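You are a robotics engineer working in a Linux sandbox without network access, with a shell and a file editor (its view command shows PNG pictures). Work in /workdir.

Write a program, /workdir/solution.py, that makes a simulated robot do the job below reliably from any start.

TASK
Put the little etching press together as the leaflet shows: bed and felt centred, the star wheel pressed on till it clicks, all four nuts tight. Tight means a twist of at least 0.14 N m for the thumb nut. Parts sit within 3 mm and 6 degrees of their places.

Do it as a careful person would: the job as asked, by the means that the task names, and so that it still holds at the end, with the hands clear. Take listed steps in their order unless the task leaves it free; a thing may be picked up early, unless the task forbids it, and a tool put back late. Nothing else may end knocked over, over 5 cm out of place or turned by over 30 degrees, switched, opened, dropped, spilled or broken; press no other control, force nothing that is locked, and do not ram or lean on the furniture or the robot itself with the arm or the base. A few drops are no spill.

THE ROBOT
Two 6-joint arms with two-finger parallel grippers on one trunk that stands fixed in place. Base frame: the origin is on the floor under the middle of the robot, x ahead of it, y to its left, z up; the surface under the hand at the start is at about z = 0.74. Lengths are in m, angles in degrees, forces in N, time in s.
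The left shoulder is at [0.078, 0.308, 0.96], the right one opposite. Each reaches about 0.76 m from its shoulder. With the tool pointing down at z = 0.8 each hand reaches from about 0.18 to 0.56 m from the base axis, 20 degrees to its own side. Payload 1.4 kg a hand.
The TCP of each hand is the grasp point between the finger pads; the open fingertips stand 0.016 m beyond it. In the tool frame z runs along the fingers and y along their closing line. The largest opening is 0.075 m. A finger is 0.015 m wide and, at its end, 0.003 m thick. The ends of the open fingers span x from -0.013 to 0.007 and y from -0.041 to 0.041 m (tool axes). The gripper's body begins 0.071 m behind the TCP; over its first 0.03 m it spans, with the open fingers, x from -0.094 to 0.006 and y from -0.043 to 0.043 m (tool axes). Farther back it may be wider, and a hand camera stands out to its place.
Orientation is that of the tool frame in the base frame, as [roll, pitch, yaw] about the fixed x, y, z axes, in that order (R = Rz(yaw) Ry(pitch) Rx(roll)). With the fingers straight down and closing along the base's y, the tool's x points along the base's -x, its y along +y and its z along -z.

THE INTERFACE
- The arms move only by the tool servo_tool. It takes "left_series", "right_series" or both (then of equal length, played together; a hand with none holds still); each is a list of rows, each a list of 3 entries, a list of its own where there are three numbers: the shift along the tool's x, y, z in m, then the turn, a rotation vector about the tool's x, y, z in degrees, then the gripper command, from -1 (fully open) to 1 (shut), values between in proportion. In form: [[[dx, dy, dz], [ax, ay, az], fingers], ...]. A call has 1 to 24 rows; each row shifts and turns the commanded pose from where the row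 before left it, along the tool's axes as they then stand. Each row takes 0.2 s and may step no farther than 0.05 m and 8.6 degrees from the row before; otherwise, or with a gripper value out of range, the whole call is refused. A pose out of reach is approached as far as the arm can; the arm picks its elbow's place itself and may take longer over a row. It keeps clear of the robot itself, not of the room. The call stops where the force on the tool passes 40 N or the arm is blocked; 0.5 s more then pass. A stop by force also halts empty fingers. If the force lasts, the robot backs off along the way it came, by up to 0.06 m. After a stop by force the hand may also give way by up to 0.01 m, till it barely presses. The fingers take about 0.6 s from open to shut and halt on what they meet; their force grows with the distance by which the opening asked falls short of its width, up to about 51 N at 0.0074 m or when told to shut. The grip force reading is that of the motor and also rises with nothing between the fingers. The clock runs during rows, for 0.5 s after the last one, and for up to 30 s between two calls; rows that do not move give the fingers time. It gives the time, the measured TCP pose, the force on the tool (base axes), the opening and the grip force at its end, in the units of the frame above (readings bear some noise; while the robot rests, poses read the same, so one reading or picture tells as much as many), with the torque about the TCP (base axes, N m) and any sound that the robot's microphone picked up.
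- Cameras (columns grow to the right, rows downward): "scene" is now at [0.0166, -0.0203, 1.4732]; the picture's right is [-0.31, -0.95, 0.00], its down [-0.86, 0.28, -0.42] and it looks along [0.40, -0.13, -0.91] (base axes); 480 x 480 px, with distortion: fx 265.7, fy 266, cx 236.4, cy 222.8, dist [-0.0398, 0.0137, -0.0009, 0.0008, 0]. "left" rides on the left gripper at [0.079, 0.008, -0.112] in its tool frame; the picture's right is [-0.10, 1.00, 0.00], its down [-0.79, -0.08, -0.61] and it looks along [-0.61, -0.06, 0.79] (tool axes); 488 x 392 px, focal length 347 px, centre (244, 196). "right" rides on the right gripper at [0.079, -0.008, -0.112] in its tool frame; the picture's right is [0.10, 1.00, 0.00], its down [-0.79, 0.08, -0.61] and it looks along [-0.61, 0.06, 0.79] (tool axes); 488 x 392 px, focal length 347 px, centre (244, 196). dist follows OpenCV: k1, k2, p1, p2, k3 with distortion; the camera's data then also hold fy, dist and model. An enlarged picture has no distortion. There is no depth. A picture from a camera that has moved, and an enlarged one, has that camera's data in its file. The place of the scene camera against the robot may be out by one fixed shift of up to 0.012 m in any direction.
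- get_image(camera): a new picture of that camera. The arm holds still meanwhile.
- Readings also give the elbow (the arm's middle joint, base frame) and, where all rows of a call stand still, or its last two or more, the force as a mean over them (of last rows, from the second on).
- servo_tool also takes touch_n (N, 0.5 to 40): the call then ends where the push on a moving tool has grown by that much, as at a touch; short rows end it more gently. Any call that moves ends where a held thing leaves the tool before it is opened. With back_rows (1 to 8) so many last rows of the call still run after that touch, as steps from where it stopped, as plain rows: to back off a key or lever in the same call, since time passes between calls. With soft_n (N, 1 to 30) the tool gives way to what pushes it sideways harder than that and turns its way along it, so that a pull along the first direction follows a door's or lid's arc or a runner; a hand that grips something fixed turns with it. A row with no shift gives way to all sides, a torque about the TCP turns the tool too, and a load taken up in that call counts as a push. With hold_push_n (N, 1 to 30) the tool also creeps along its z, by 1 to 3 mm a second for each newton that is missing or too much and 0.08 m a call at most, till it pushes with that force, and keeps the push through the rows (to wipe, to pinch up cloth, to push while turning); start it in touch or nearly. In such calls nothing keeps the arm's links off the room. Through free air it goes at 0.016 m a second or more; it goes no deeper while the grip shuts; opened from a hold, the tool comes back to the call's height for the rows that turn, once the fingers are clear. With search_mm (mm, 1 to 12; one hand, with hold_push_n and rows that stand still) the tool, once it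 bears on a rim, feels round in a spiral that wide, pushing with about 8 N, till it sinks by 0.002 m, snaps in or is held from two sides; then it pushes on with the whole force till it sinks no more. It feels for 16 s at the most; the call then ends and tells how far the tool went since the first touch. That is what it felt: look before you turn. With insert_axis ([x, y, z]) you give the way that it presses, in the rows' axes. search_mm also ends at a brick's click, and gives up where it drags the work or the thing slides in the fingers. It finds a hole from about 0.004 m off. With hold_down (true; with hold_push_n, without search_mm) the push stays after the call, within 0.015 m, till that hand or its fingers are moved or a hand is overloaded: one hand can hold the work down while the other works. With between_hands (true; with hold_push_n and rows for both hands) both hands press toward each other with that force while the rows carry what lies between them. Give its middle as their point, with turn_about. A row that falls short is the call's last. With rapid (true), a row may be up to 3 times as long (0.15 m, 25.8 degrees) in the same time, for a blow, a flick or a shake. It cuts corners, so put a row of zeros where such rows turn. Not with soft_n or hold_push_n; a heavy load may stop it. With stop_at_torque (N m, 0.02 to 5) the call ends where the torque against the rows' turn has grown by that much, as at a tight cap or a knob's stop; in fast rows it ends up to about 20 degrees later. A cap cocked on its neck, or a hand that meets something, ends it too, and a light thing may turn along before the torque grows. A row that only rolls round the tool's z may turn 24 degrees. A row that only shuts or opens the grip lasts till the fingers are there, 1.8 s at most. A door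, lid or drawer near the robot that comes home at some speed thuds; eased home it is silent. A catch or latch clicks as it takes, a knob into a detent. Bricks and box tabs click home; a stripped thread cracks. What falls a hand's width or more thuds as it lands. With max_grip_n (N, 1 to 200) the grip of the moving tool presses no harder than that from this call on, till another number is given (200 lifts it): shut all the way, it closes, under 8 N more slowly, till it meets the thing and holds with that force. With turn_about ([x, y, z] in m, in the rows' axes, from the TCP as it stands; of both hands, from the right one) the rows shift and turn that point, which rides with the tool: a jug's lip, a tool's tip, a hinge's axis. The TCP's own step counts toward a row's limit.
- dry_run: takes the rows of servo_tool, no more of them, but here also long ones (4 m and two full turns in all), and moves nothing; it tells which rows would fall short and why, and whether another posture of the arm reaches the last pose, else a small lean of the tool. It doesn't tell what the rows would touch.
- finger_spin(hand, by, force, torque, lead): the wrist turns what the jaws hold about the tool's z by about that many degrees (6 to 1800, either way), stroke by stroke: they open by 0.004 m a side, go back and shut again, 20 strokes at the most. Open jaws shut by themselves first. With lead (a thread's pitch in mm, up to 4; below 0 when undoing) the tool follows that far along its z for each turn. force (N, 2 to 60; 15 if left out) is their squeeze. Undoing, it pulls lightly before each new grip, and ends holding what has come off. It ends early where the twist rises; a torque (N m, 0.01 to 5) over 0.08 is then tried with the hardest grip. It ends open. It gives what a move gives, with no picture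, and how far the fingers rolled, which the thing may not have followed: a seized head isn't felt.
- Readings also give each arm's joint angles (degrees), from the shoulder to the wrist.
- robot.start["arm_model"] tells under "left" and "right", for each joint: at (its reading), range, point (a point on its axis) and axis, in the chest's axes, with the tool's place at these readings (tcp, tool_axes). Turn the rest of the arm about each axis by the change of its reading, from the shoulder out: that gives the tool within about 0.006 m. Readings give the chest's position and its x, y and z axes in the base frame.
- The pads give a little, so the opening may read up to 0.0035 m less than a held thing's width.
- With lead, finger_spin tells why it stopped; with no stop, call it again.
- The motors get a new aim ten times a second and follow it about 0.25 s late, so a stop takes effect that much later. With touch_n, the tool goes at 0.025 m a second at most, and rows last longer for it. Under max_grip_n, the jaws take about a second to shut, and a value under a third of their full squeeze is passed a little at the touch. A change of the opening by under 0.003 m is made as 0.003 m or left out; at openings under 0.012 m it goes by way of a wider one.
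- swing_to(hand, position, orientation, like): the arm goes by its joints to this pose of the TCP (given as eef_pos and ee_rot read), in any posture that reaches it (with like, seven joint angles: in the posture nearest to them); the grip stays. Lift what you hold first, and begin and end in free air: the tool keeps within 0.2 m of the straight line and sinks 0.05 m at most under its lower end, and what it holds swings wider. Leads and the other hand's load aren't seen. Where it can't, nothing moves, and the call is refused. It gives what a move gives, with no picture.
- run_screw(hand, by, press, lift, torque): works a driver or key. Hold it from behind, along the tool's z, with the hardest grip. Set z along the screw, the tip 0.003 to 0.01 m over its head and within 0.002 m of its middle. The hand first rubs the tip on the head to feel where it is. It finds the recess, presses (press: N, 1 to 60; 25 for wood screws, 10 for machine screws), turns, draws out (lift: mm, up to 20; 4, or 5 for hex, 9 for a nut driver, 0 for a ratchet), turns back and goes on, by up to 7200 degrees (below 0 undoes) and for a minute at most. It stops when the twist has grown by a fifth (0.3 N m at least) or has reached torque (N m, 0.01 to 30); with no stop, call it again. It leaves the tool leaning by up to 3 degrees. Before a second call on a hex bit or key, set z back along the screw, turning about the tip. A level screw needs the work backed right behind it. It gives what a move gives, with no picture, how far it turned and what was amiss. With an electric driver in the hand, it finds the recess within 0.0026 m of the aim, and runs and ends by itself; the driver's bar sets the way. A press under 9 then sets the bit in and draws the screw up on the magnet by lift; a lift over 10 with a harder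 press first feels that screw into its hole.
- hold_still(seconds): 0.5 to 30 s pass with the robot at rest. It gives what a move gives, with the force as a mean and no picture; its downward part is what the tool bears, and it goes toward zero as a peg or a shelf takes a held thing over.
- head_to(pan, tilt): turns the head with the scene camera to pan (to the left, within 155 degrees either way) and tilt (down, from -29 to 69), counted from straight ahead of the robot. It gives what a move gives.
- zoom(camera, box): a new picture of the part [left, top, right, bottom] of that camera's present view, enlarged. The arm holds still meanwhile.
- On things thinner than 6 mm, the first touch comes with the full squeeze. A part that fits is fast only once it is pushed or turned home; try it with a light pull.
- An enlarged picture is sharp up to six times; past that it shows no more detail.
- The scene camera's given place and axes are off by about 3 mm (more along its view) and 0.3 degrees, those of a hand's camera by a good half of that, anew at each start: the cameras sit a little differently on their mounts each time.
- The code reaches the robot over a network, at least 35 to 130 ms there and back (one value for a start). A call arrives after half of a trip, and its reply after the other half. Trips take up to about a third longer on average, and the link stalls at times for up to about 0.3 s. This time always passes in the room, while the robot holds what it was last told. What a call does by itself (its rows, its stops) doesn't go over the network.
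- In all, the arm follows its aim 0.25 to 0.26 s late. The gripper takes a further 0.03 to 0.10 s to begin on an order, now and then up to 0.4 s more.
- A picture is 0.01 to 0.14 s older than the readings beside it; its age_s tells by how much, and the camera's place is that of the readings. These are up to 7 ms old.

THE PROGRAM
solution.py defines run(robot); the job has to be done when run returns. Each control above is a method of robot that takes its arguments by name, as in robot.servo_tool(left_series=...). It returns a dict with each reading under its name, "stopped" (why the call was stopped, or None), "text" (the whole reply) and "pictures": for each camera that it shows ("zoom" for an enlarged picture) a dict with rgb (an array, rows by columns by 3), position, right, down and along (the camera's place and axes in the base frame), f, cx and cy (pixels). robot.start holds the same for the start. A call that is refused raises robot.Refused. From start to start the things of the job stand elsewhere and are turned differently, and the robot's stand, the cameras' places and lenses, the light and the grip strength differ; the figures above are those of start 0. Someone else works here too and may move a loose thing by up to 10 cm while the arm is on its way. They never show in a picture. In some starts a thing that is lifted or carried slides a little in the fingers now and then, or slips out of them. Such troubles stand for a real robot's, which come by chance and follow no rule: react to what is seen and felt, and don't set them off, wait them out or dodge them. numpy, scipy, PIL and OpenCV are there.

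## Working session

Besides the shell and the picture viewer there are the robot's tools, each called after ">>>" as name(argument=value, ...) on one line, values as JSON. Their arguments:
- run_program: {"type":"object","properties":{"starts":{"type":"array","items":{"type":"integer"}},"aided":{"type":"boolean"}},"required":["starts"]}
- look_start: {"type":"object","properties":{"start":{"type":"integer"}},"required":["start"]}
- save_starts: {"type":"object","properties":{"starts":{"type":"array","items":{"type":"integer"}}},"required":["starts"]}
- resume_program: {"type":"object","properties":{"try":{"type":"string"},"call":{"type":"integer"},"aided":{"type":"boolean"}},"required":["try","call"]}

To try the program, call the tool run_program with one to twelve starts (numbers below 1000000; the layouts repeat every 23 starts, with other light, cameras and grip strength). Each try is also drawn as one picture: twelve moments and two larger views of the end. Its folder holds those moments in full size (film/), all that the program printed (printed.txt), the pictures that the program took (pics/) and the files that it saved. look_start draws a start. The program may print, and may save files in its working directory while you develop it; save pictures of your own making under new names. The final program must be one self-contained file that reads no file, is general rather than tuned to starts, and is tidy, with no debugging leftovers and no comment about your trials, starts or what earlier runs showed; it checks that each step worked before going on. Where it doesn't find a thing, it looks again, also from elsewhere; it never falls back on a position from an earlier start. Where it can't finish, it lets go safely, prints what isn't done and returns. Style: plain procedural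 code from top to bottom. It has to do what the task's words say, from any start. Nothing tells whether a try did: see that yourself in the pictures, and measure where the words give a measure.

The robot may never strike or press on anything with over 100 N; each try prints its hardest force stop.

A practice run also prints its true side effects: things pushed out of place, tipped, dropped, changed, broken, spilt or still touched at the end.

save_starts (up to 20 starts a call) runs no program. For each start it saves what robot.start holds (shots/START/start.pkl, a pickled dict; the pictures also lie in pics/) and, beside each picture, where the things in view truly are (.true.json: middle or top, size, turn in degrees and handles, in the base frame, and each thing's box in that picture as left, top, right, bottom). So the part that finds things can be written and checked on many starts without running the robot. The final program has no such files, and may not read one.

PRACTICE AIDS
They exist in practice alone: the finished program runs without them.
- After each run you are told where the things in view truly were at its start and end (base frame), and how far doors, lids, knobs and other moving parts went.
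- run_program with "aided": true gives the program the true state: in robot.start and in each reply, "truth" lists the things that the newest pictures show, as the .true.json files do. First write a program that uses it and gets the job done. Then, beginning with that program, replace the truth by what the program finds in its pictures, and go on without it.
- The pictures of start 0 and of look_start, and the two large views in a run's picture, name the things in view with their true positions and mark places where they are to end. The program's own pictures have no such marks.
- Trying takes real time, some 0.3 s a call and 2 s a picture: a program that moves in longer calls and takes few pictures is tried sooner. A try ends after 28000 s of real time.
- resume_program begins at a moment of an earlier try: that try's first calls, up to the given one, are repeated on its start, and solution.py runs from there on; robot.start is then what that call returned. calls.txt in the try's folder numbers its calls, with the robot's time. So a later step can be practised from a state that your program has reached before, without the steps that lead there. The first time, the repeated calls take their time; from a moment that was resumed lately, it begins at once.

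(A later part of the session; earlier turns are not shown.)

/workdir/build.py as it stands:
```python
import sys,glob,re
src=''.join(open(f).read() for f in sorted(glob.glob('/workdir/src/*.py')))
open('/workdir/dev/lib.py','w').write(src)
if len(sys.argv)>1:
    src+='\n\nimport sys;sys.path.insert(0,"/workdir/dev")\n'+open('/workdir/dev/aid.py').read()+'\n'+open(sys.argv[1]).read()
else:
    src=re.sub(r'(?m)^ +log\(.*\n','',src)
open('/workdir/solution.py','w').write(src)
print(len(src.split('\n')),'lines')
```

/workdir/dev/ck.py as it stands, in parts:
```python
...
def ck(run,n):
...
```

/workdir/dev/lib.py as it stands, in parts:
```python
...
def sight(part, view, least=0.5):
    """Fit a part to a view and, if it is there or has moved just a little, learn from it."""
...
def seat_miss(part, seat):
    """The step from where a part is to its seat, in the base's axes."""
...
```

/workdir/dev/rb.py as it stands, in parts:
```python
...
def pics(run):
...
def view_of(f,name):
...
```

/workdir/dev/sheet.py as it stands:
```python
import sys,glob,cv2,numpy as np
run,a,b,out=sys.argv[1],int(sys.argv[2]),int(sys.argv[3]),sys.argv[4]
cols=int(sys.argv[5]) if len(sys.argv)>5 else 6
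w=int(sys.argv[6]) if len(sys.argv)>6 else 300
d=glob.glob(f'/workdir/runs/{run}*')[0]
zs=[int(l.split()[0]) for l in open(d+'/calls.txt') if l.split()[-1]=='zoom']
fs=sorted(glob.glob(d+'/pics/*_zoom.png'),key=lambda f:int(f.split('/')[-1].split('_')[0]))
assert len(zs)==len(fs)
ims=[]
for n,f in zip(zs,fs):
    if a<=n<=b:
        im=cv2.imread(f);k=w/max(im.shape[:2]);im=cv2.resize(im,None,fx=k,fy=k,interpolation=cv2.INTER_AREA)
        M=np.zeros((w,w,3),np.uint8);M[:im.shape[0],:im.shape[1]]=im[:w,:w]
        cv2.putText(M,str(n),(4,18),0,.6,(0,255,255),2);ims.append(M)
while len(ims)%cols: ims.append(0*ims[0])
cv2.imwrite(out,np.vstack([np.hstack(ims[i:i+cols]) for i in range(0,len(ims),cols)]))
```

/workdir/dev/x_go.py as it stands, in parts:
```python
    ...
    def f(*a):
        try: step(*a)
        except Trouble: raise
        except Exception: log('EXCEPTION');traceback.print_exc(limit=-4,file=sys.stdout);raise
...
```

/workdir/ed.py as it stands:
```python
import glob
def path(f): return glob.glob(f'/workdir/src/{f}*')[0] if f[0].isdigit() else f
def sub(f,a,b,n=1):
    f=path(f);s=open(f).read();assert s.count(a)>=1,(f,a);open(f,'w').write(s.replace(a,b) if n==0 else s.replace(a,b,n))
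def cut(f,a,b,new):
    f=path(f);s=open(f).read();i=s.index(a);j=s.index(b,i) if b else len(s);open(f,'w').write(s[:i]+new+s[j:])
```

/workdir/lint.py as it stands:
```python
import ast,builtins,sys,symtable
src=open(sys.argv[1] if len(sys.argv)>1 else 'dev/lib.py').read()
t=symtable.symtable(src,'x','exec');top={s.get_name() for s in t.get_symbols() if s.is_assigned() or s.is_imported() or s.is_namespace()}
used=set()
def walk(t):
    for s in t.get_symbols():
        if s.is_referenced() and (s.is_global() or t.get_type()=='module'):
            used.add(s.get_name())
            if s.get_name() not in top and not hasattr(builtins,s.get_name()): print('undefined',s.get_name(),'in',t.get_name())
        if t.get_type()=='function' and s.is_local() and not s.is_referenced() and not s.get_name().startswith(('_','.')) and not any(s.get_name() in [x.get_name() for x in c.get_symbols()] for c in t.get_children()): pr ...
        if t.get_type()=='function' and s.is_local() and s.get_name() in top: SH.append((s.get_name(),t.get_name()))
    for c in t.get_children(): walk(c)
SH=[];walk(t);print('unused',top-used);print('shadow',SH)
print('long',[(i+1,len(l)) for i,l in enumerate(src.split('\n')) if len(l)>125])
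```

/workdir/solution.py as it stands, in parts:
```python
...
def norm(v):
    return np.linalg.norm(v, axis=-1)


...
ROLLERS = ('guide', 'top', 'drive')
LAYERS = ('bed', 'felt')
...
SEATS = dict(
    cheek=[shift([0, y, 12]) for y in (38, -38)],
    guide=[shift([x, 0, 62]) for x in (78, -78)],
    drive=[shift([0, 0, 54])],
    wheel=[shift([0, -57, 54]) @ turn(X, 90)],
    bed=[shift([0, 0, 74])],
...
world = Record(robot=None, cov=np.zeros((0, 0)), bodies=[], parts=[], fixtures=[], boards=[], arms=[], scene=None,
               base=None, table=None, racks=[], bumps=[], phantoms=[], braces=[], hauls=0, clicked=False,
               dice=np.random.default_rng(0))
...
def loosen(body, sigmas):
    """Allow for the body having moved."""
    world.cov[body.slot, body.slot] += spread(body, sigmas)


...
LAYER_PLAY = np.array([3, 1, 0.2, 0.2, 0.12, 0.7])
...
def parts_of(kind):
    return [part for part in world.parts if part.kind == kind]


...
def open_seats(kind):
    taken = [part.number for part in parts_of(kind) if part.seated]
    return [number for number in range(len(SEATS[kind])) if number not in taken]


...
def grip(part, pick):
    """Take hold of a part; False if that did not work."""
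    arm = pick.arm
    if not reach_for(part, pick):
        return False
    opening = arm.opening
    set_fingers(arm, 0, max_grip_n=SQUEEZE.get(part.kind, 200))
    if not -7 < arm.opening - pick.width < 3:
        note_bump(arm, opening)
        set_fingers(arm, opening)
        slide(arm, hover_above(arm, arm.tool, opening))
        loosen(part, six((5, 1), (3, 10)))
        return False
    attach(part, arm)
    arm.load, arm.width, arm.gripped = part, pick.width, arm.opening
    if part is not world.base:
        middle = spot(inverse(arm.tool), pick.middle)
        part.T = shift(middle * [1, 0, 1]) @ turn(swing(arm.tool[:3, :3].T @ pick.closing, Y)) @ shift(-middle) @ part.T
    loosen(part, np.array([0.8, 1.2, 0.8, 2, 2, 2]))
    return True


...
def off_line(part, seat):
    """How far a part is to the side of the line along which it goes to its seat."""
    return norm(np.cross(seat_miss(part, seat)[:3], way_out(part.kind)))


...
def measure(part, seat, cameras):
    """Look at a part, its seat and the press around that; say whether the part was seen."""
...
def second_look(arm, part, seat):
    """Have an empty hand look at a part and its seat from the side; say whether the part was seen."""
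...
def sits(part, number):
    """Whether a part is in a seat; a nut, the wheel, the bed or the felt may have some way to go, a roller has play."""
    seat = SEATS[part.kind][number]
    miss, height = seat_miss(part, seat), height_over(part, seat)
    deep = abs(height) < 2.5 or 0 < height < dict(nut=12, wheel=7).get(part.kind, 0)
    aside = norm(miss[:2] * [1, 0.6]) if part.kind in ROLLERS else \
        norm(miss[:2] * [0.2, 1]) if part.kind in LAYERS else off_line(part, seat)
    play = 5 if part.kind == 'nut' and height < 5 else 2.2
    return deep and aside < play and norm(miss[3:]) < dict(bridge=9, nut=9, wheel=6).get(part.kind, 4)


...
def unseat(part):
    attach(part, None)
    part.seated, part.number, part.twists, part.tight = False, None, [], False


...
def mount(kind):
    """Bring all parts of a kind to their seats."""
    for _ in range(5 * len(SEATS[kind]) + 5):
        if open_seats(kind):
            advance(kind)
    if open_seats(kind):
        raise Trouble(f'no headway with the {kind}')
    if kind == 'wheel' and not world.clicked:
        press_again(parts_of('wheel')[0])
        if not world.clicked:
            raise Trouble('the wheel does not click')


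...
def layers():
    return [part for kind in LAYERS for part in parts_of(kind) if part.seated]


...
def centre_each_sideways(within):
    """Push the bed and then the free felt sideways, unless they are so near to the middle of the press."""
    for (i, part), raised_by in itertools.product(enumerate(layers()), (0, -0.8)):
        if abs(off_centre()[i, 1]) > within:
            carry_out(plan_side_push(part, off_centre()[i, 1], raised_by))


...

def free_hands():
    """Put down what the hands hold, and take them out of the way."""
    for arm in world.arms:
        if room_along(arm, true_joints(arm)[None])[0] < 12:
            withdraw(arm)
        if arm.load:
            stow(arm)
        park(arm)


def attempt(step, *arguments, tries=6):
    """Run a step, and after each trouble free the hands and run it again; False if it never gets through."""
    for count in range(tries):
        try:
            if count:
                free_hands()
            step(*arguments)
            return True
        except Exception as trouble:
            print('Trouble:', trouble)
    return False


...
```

View /tmp/s.png

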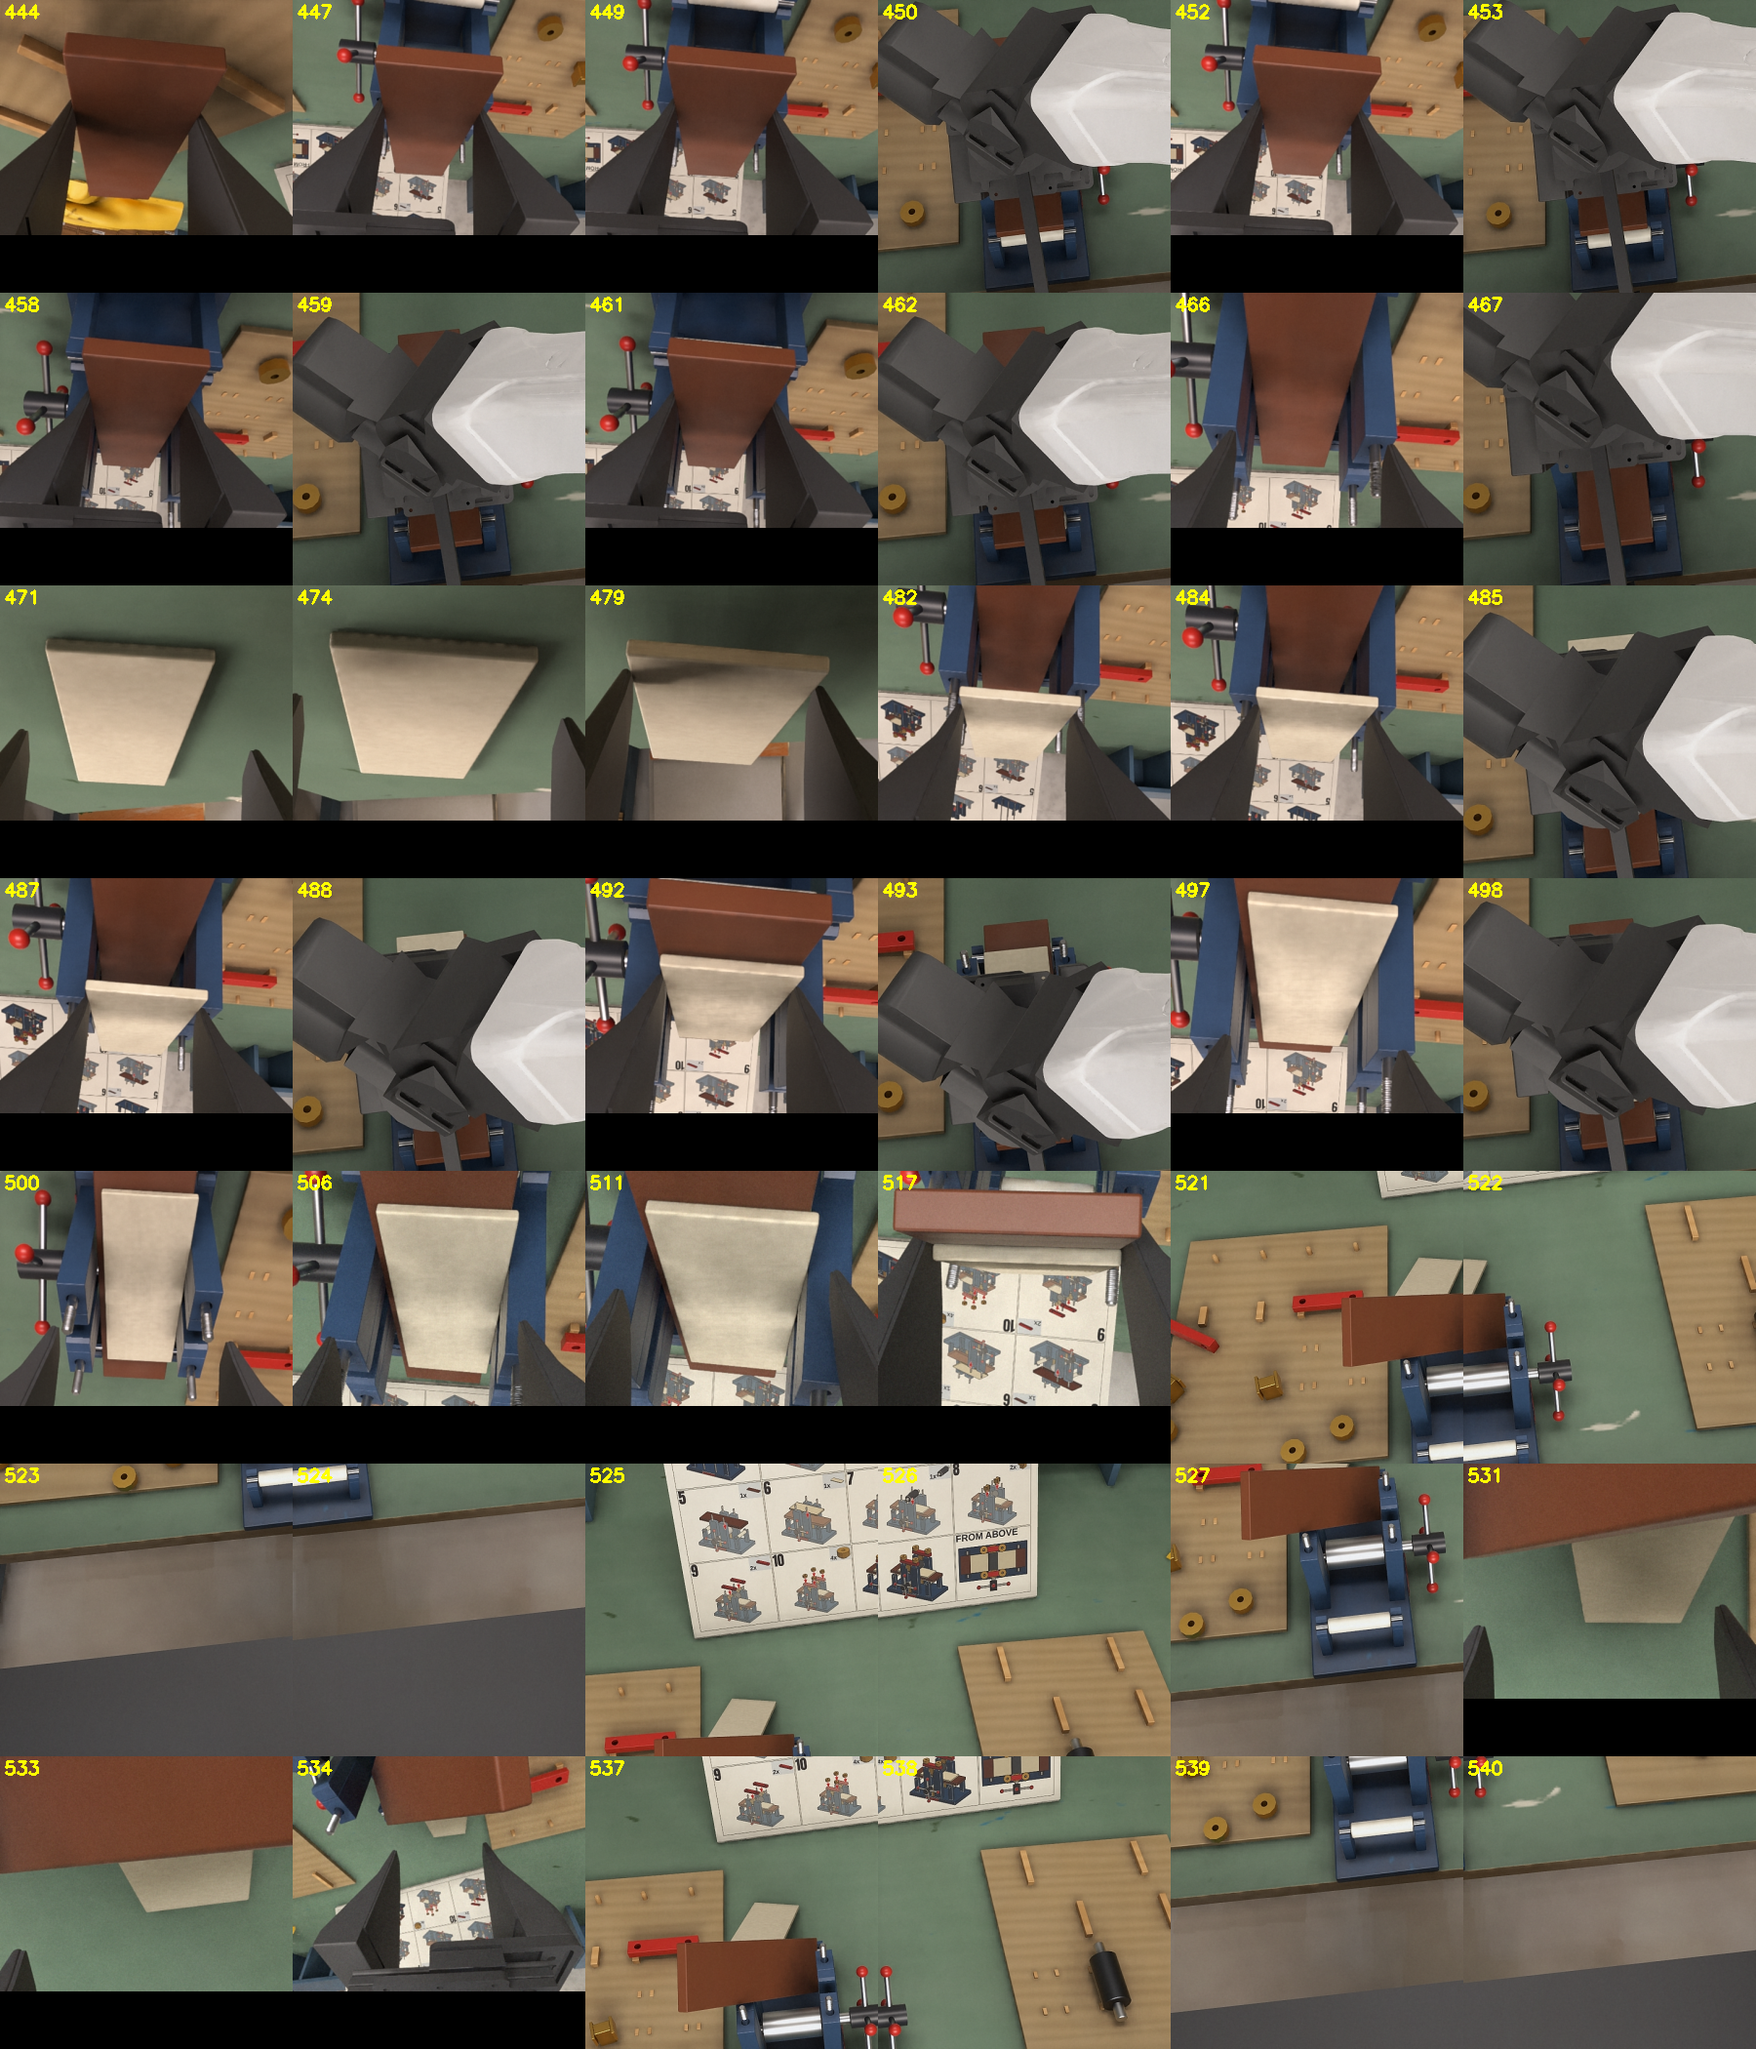

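```bash
cd /workdir; grep -h "grip felt" runs/04*/printed.txt | awk '{print $6,$10}' | sort | uniq -c; echo; grep -h "grip bed" runs/04*/printed.txt | awk '{print $6,$10}' | sort | uniq -c; grep -h "release 0 \[('felt\|release 0 \[('bed" runs/04[4-9]*/printed.txt | cut -c1-110; grep -h "TROUBLE.*does not sit" runs/04*/printed.txt | awk '{print $5}' | sort | uniq -c; grep -n "LAYER_PLAY =" src/*
```

```text
      1 False 60.4
      1 False 65.0
      1 False 72.2
      2 True 53.1
      2 True 53.2
      6 True 53.3
      5 True 53.4
      8 True 53.5
     23 True 53.6
     15 True 53.8

      1 False 73.5
      2 False 74.2
      1 True 54.9
      3 True 55.0
      8 True 55.1
      6 True 55.2
     59 True 55.4
      4 True 55.5
      3 True 55.6
      1 True 55.7
      1 True 55.8
      1 True 55.9
[451 t747] release 0 [('bed', array([1.3, 0.3, 0. , 0. , 0. , 0.3]))] 
[504 t834] release 0 [('felt', array([ 1.2,  0.3,  0. ,  0. , -0. ,  0.2]))] 
[482 t799] release 0 [('bed', array([-1. , -2.2, -0. , -0. , -0. , -0.8]))] 
[512 t848] release 0 [('felt', array([-2.1, -1.9, -0. , -0. ,  0. ,  0.3]))] 
[416 t744] release 0 [('bed', array([ 1.6,  0.3, -0. , -0. ,  0. ,  0.1]))] 
[447 t799] release 0 [('felt', array([ 1.6, -0.1, -0. , -0. , -0. ,  0.2]))] 
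[413 t776] release 0 [('bed', array([-0. , -0.2,  0. ,  0. , -0. , -0.1]))] 
[449 t838] release 0 [('felt', array([-2.7, -2. ,  0. ,  0. ,  0. ,  0.1]))] 
[650 t1344] release 0 [('bed', array([ 1.5, -2.1, -0. , -0. ,  0. ,  0.1]))] cpu3
[688 t1406] release 0 [('felt', array([ 1. , -1.8, -0. ,  0. ,  0. , -0.2]))] 
[456 t838] release 0 [('bed', array([-1.1, -0.2,  0. , -0. , -0. , -0.3]))] 
[488 t894] release 0 [('felt', array([-1.2,  0.1,  0. , -0. ,  0. ,  0. ]))] 
[445 t812] release 0 [('bed', array([ 1.6, -1.9,  0. ,  0. ,  0. , -0.1]))] 
[490 t891] release 0 [('felt', array([-1.2, -1.6,  0. ,  0. , -0. ,  0.3]))] 
[365 t700] release 0 [('bed', array([-1.6, -0.3, -0. ,  0. ,  0. ,  0.1]))] 
[398 t752] release 0 [('felt', array([-0.1, -0.1, -0. ,  0. , -0. , -0.1]))] 
[555 t1005] release 0 [('bed', array([ 0.7,  2. ,  0. , -0. , -0. ,  0.2]))] 
[601 t1086] release 0 [('felt', array([ 0.4, -0.4,  0. , -0. , -0. ,  0.2]))] 
[830 t1998] release 0 [('bed', array([-1. , -1.4, -0. , -0. ,  0. , -0. ]))] 
[868 t2059] release 0 [('felt', array([-0.6, -0.9, -0. ,  0. ,  0. ,  0.3]))] 
[462 t838] release 0 [('bed', array([ 0.2, -0.3, -0. , -0. , -0. ,  0.1]))] 
[612 t1065] release 0 [('felt', array([-1.6,  0.2,  0. ,  0. ,  0. , -0. ]))] 
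[698 t1361] release 0 [('bed', array([ 1. , -0.4, -0. ,  0. , -0. , -0. ]))] 
[740 t1427] release 0 [('felt', array([ 0. , -0. ,  0. ,  0. , -0. ,  0.3]))] 
[553 t998] release 0 [('bed', array([-0.7, -1.2,  0. , -0. , -0. ,  0.3]))] 
[595 t1064] release 0 [('felt', array([1.4, 1.6, 0. , 0. , 0. , 0.2]))] 
[560 t925] release 0 [('bed', array([-0.8, -1.7,  0. ,  0. , -0. ,  0.2]))] 
[605 t998] release 0 [('felt', array([ 2.3, -1. ,  0. ,  0. ,  0. ,  0.1]))] 
[464 t779] release 0 [('bed', array([ 0.1, -0. ,  0. , -0. , -0. ,  0.1]))] 
[508 t850] release 0 [('felt', array([ 2.1,  0.3,  0. , -0. ,  0. ,  0.1]))] 
[1344 t2277] release 0 [('bed', array([-1.9,  1.9, -0. ,  0. ,  0. ,  0.4]))] 
[1376 t2330] release 0 [('felt', array([ 3.4, -1.3, -0. ,  0. , -0. , -0.1]))] 
[423 t775] release 0 [('bed', array([-1.3, -1.3,  0. ,  0. , -0. ,  0.4]))] 
[474 t864] release 0 [('felt', array([ 0.6,  0.9, -0. ,  0. ,  0. , -0.1]))] 
[439 t799] release 0 [('bed', array([-1.1, -0.8,  0. , -0. ,  0. , -0.1]))] 
[472 t858] release 0 [('felt', array([-2.6,  0.7,  0. ,  0. , -0. ,  0.2]))] 
[340 t620] release 0 [('bed', array([ 2.1,  0.5,  0. , -0. ,  0. , -0.2]))] 
[371 t672] release 0 [('felt', array([2.2, 0.4, 0. , 0. , 0. , 0.7]))] 
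[458 t836] release 0 [('bed', array([ 1.5, -1.4,  0. ,  0. ,  0. ,  0.2]))] 
[495 t895] release 0 [('felt', array([ 1.9,  0.5,  0. , -0. , -0. , -0. ]))] 
[487 t845] release 0 [('bed', array([-2.8, -0.3,  0. ,  0. ,  0. ,  0.8]))] 
[533 t920] release 0 [('felt', array([-0.8, -0.1,  0. , -0. ,  0. ,  0.2]))] 
      1 bed
      2 block
      1 nut
      1 wheel
src/50_vision.py:7:LAYER_PLAY = np.array([3, 1, 0.2, 0.2, 0.12, 0.7])
```

```bash
cd /workdir; sed -n '/^def search_seats/,$p' src/65*; sed -n '/^def find_missing/,/^def search_seats/p' src/65* | head -60; sed -n '/^def go_to_see/,/^def [a-z_]*(/p' src/6*; sed -n '/^def look(/,/^def [a-z_]*(/p' src/5*; sed -n '/^def lose_load/,/^def [a-z_]*(/p' src/60*
```

```text
def search_seats(view):
    """Look whether a lost part that is due next has fallen onto its place on the press, or part of the way there."""
    due = [kind for kind in SEATS if open_seats(kind)][:1]
    for part in [part for part in missing() if part.kind in due and world.base.found]:
        spins = turn(Z, np.arange(0, 90, 15) if part.kind == 'wheel' else [0])
        heights = shift(np.arange(0, ENTRY[part.kind] + 3, 6)[:, None] * way_out(part.kind))
        poses = np.concatenate([where(world.base) @ heights @ SEATS[part.kind][number] @ spin
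                                for number in open_seats(part.kind) for spin in spins])
        things, best = screens(part, view), (0.6, None)
        for T in poses:
            taken = any(twin.found and alike(part.kind, where(twin), T, 9, 180) for twin in parts_of(part.kind))
            found = NOTHING if taken else fit(part.shape, T, np.diag(six(2, 3) ** 2), view, things, 1)
            if found.amount > 25 and found.score > best[0]:
                best = max(best, (credit(part, found.T, view, found.score, 0.7), found.T), key=lambda pair: pair[0])
        if best[1] is not None:
            restart(part, best[1], six(2, 3))
            part.found, part.sought = sight(part, view), False


def in_view(part, view):
    uv = pixels(view, apply(inverse(where(view.camera)) @ where(part), part.shape.corners))
    return ((uv > 0) & (uv < view.size)).all() and view.rgb[uv[:, 1].astype(int), uv[:, 0].astype(int)].max(1).all()


def find_missing():
    """Look for newly lost parts: from the head where they last were, then everywhere, then with the hands."""
    def lost():
        return [part for part in missing() if not part.sought]

    if not lost():
        return
    for arm in world.arms:
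        park(arm)
    poses = [where(part) for part in lost() if where(part)[2, 3] > 0]
    if poses:
        review(surroundings(poses))
    if lost():
        review(overview())
    places = [spot(T) for T in poses + [where(board) for board in world.boards]]
    places += [spot(where(world.base), x * X) for x in (60, -60)]
    for aside, place in itertools.product((0, 50, -50), places):
        for arm in sorted(world.arms, key=lambda arm: -arm.side * place[1]):
            if lost() and not arm.load:
                try:
                    travel(arm, vantage(arm, np.r_[place[:2], TABLE], 300, aside, -10, 40))
                except Trouble:
                    continue
                review(zoom(arm.camera, np.zeros(2), arm.camera.size))
                park(arm)
    for part in missing():
        part.sought = True


def get_ready():
    """Find everything, and learn the errors of both arms."""
    survey()
    for arm in world.arms:
        use(arm)
        calibrate(arm)
    settle_red_side()
    map_table(world.overview)
def find_missing():
    """Look for newly lost parts: from the head where they last were, then everywhere, then with the hands."""
    def lost():
        return [part for part in missing() if not part.sought]

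    if not lost():
        return
    for arm in world.arms:
        park(arm)
    poses = [where(part) for part in lost() if where(part)[2, 3] > 0]
    if poses:
        review(surroundings(poses))
    if lost():
        review(overview())
    places = [spot(T) for T in poses + [where(board) for board in world.boards]]
    places += [spot(where(world.base), x * X) for x in (60, -60)]
    for aside, place in itertools.product((0, 50, -50), places):
        for arm in sorted(world.arms, key=lambda arm: -arm.side * place[1]):
            if lost() and not arm.load:
                try:
                    travel(arm, vantage(arm, np.r_[place[:2], TABLE], 300, aside, -10, 40))
                except Trouble:
                    continue
                review(zoom(arm.camera, np.zeros(2), arm.camera.size))
                park(arm)
    for part in missing():
        part.sought = True


def get_ready():
    """Find everything, and learn the errors of both arms."""
    survey()
    for arm in world.arms:
        use(arm)
        calibrate(arm)
    settle_red_side()
    map_table(world.overview)
def go_to_see(arm, part):
    """Take a hand to where its camera sees most of a part, or of both ends of the bed or the felt; False if it cannot."""
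    ends = np.abs(part.shape.probes[:, 0]) > part.shape.high[0] - 1
    points, views = apply(where(part), part.shape.probes[ends | (part.kind not in LAYERS)]), []
    things = [(shape, T, 0.5) for shape, T in obstacles(arm, [part])]
    for aside, pitch in itertools.product((0, -45, 45), (-20, 5, 30)):
        try:
            tool = vantage(arm, points.mean(0), 200 + part.shape.radius, aside, pitch)
        except Trouble:
            continue
        C = tool @ arm.camera.T
        uv = pixels(arm.camera, apply(inverse(C), points))
        seen = in_sight(points, spot(C), things + [(gripper_shape(round(arm.opening), False), tool, 0)])
        seen &= ((uv > 8) & (uv < arm.camera.size - 8)).all(1)
        views.append((seen.mean() - norm(spot(tool) - points.mean(0)) / 2000, tool))
    if views:
        travel(arm, max(views, key=lambda view: view[0])[1])
    return bool(views)


def calibrate(arm):
def look(camera, parts, points=None, margin=8.0):
    """Take an enlarged picture of some parts (or of the points given) and return those that were seen in it."""
    if points is None:
        points = np.concatenate([apply(where(part), part.shape.corners) for part in parts])
    H = relative_sway(parts[0], camera, points.mean(0))
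    view = zoom_on(camera, points, margin + 2 * np.sqrt(np.diag(H @ world.cov @ H.T)[:3].max()))
    return [part for part in parts if sight(part, view)]


# ---------------------------------------------------------------- finding things

# Colours as the logarithms of red over green and of blue over green, with the table's colour as the anchor.
TINTS = dict(green=[(-0.14, -0.14), (-0.14, -0.25)], wood=[(0.15, -0.25), (0.22, -0.33)],
             blue=[(-0.25, 0.3), (-0.15, 0.2)], red=[(1.1, -0.15), (0.85, -0.1)], brown=[(0.47, -0.22)],
             brass=[(0.26, -0.62), (0.4, -0.9), (0.05, -0.55)], grey=[(0, 0.03), (0.03, -0.04)])
TINT_NAMES = list(TINTS) + ['white', 'black']
LOOKS = dict(base='blue', cheek='blue brass', bed='brown', bridge='red', felt='white', guide='white grey',
             drive='grey white', top='black grey', wheel='black grey white red', block='brass', nut='brass')

# The ways that a part may lie: its tilt about x, after a spin about z.
RESTS = dict(base=[(0, 0)], cheek=[(0, 0), (90, 0), (90, 90), (180, 0)], bed=[(0, 0), (90, 0)], felt=[(0, 0)],
             wheel=[(0, 0)], drive=[(0, 0)], top=[(0, 0), (90, 0)], guide=[(0, 0)], bridge=[(0, 0), (90, 0)],
             block=[(0, 0), (180, 0), (90, 0), (90, 90)], nut=[(0, 0), (180, 0), (90, 15)])

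# Parts that are laid out on sleepers, and all those that leave sleepers or chocks behind.
RAISED = ('bed', 'felt', 'bridge')
RACKED = RAISED + ('drive', 'top')


def rests(kind):
def lose_load(arm):
    """Note that the part has slipped out of the fingers."""
    part, arm.load = arm.load, None
    restart(part, where(part), six(30, 30))
    part.found = False
    raise Trouble(f'the {part.kind} slipped out of the {arm.name} hand')


def aims_for(arm, joints):
```

```bash
cd /workdir; cat > /tmp/e3.py <<'E'
from ed import *
sub('85','''    aside = norm(miss[:2] * [1, 0.6]) if part.kind in ROLLERS else \\
        norm(miss[:2] * [0.2, 1]) if part.kind in LAYERS else off_line(part, seat)
''','''    weights = dict(guide=[1, 0.6], drive=[1, 0.6], top=[1, 0.6], bed=[0.2, 1], felt=[0.12, 0.4])
    aside = norm(miss[:2] * weights[part.kind]) if part.kind in weights else off_line(part, seat)
''')
sub('85','''bridge=9, nut=9, wheel=6).get''','''bridge=9, nut=9, wheel=6, felt=6).get''')
sub('75','''    if not -7 < arm.opening - pick.width < 3:
''','''    # The bed is only 2 mm wider than the felt, and must not be lifted with it.
    if not -7 < arm.opening - pick.width < (0.7 if part.kind == 'felt' else 3):
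''')
sub('85','''    """Bring all parts of a kind to their seats."""
''','''    """Bring all parts of a kind to their seats."""
    if kind == 'felt':
        mount('bed')
''')
sub('90','''def attempt(step''','''def check_bed():
    """Look whether the bed, which is easily dragged out while the felt is being laid, is still in its place."""
    bed, seat = parts_of('bed')[0], SEATS['bed'][0]
    if bed.seated and open_seats('felt'):
        loosen(bed, LAYER_PLAY)
        bed.found = measure(bed, seat, [world.scene]) or any(second_look(arm, bed, seat) for arm in world.arms)
        if not bed.found:
            unseat(bed)


def attempt(step''')
sub('90','''                free_hands()
            step(''','''                free_hands()
                check_bed()
            step(''')
sub('88','''enumerate(layers()), (0, -0.8)):''','''enumerate(layers()), (0, -0.8, 0)):''')
E
python3 /tmp/e3.py; python3 build.py; python3 lint.py solution.py | grep -v "shadow\|unused local"; sed -n '/^def sight/,/^def [a-z_]*(/p' src/50*; sed -n '/^def missing/,/^def [a-z_]*(/p' src/6*;  sed -n '/^def screens/,/^def [a-z_]*(/p' src/5*; grep -n "sought" src/* | cut -c1-140; python3 dev/sheet.py 050_start67 497 500 /tmp/s.png 3 620
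```

```text
3604 lines
unused {'run'}
long []
def sight(part, view, least=0.5):
    """Fit a part to a view and, if it is there or has moved just a little, learn from it."""
    found = try_fit(part, view)
    in_other_hand = is_arm(part.on) and part.on is not view.camera.on
    if is_arm(part.on) and not in_other_hand and found.amount > 60 and found.score < least:
        follow_load(part, view, max(0.58, try_fit(part, view, slack_of(part)).score + 0.05))
        found = try_fit(part, view)
    if found.amount > 45 and not in_other_hand and (found.score < 0.74 or found.surprise > 3.5):
        moved = try_fit(part, view, slack_of(part))
        likely = moved.surprise < 3.5 or part.kind in LAYERS or not part.seated
        better = fits_better(moved, found, least + 0.08) and likely
        if better and world.base.on is None and (part is world.base or part.seated and part.kind == 'cheek'):
            found = try_fit(part, view) if follow_base(view) else found
        elif better and (part.on is not None or colour_share(part, moved.T, view) > 0.35):
            loosen(part, slack_of(part))
            found = moved
    part.last = found
    if found.score < least or found.surprise > (6 if found.amount > 45 and found.score > 0.6 else 3) or found.amount < 25:
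        return False
    for _ in range(2):
        if found.score < least or learn(part, view, found):
            break
        found = try_fit(part, view)
    return True


def look(camera, parts, points=None, margin=8.0):
def missing():
    return [part for part in world.parts if not part.found]


def surroundings(poses):
def screens(part, view, without=()):
    """All that may hide a part from a camera: shapes, their poses and how much to shrink them by."""
    things = [(board.shape, where(board), 2.5) for board in world.boards]
    things += [(body.shape, where(body), 0.12) for body in world.parts if body not in (part, *without) and body.found]
    things += [(gripper_shape(round(arm.opening), arm is not view.camera.on), arm.tool, -0.6) for arm in world.arms]
    return things + [(limb, T, 0) for arm in world.arms for limb, T in limbs(arm, true_joints(arm))]


def in_sight(points, eye, things):
src/55_find.py:254:    part.found, part.sought, part.doubtful = True, False, found.quality < 0.78
src/65_survey.py:17:                                        sought=False, doubtful=False, dead_ends=[], seated=False, number=None,
src/65_survey.py:169:            part.found, part.sought = sight(part, view), False
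src/65_survey.py:180:        return [part for part in missing() if not part.sought]
src/65_survey.py:203:        part.sought = True
src/85_seat.py:267:            part.sought = False
```

View /tmp/s.png

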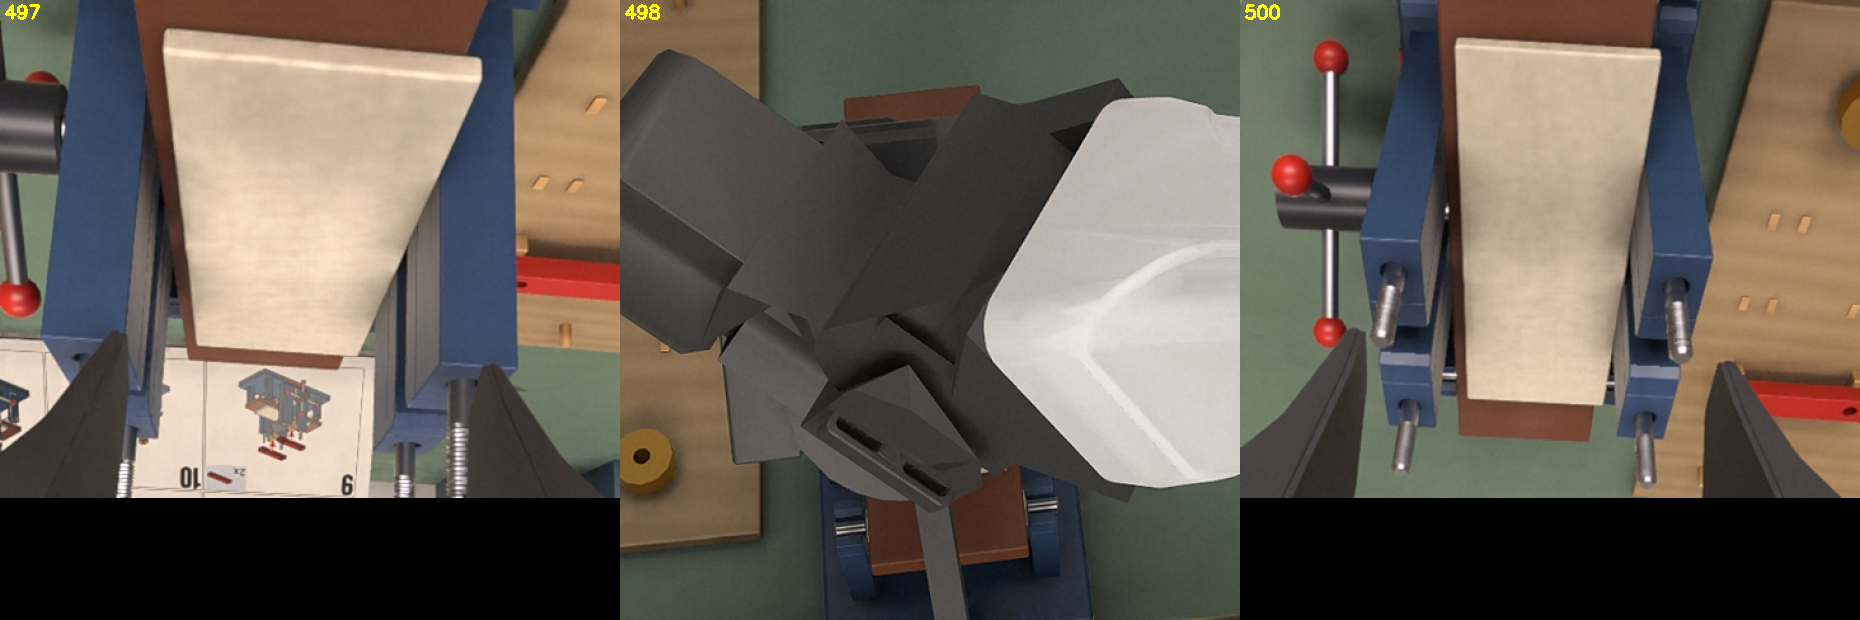

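```bash
cd /workdir; python3 build.py dev/x_go.py >/dev/null; cd dev; cat > t63.py <<'E'
from rb import *
for run in ('049_start45','049_start50','049_start51','049_start54','049_start63','047_start56','047_start59'):
    d,fs,cam=pics(run)
    cen=[int(l[1:].split()[0]) for l in open(d+'/printed.txt') if ' centre [' in l][:1]
    cks=sorted(int(f[-8:-4]) for f in glob.glob(d+'/ck_*.pkl'))
    for n,(name,*kinds) in sorted(cam.items()):
        if 'bed' not in kinds or 'base' not in kinds or n not in fs or not -9<n-cen[0]<=0: continue
        c=max(k for k in cks if k<=cen[0]);ck(run,c)
        if not parts_of('felt')[0].seated or n<=c: continue
        v=view_of(fs[n],name)
        bed,felt=parts_of('bed')[0],parts_of('felt')[0]
        unseat(felt);felt.found=False
        for p in [world.base]+parts_of('cheek'): sight(p,v)
        loosen(bed,LAYER_PLAY);ok=sight(bed,v)
        print(run,n,name,ok,round(bed.last.score,2),round(bed.last.amount),seat_miss(bed,SEATS['bed'][0]).round(1))
E
python3 t63.py
```

```text
049_start45 477 scene False 0.79 325 [-1.1 -1.5  0.1 -0.1 -0.1  0.4]
049_start45 480 right True 0.71 302 [-1.2 -2.4  0.1 -0.4  0.   0.5]
049_start50 475 scene True 0.82 350 [-1.  -1.2 -0.1 -0.1  0.   0.1]
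049_start50 477 left True 0.76 263 [-0.7 -1.3 -0.1  0.3  0.2  0.4]
049_start51 374 scene True 0.76 273 [ 0.7  1.5  0.2 -0.8  0.4  1.2]
049_start51 376 right True 0.74 250 [ 1.3  0.6  0.  -0.4  0.3  1.8]
049_start54 498 scene True 0.75 272 [ 1.2 -0.6  0.5  0.6 -1.   0.3]
049_start54 501 left True 0.74 294 [ 1.7 -1.1  0.5 -0.1  0.   0.2]
049_start63 536 scene True 0.74 318 [ 1.5 -0.6  0.6  0.1 -0.1  0.7]
049_start63 539 right False 0.77 320 [ 1.6 -0.7  0.6  0.1 -0.2  0.7]
047_start56 598 scene True 0.75 433 [-1.8 -0.3  0.4 -0.4 -1.  -0.2]
047_start56 601 left True 0.72 335 [-1.1 -0.6  0.4 -0.1 -0.1  0.3]
047_start59 511 scene True 0.8 284 [-0.   0.   0.3  0.8 -0.2  0.1]
047_start59 514 right True 0.74 249 [ 0.5 -1.1  0.3 -0.   0.3  0.6]
```

```bash
cd /workdir; python3 build.py; python3 lint.py solution.py | grep -v "shadow\|unused local"; grep -c "aid\|pickle" solution.py; grep -n "aid\|pickle" solution.py | head; rm -rf src_051; cp -r src src_051; cp solution.py dev/solution_051_clean.py
```

```text
3604 lines
unused {'run'}
long []
2
904:# Parts that are laid out on sleepers, and all those that leave sleepers or chocks behind.
3519:    """Look whether the bed, which is easily dragged out while the felt is being laid, is still in its place."""
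```

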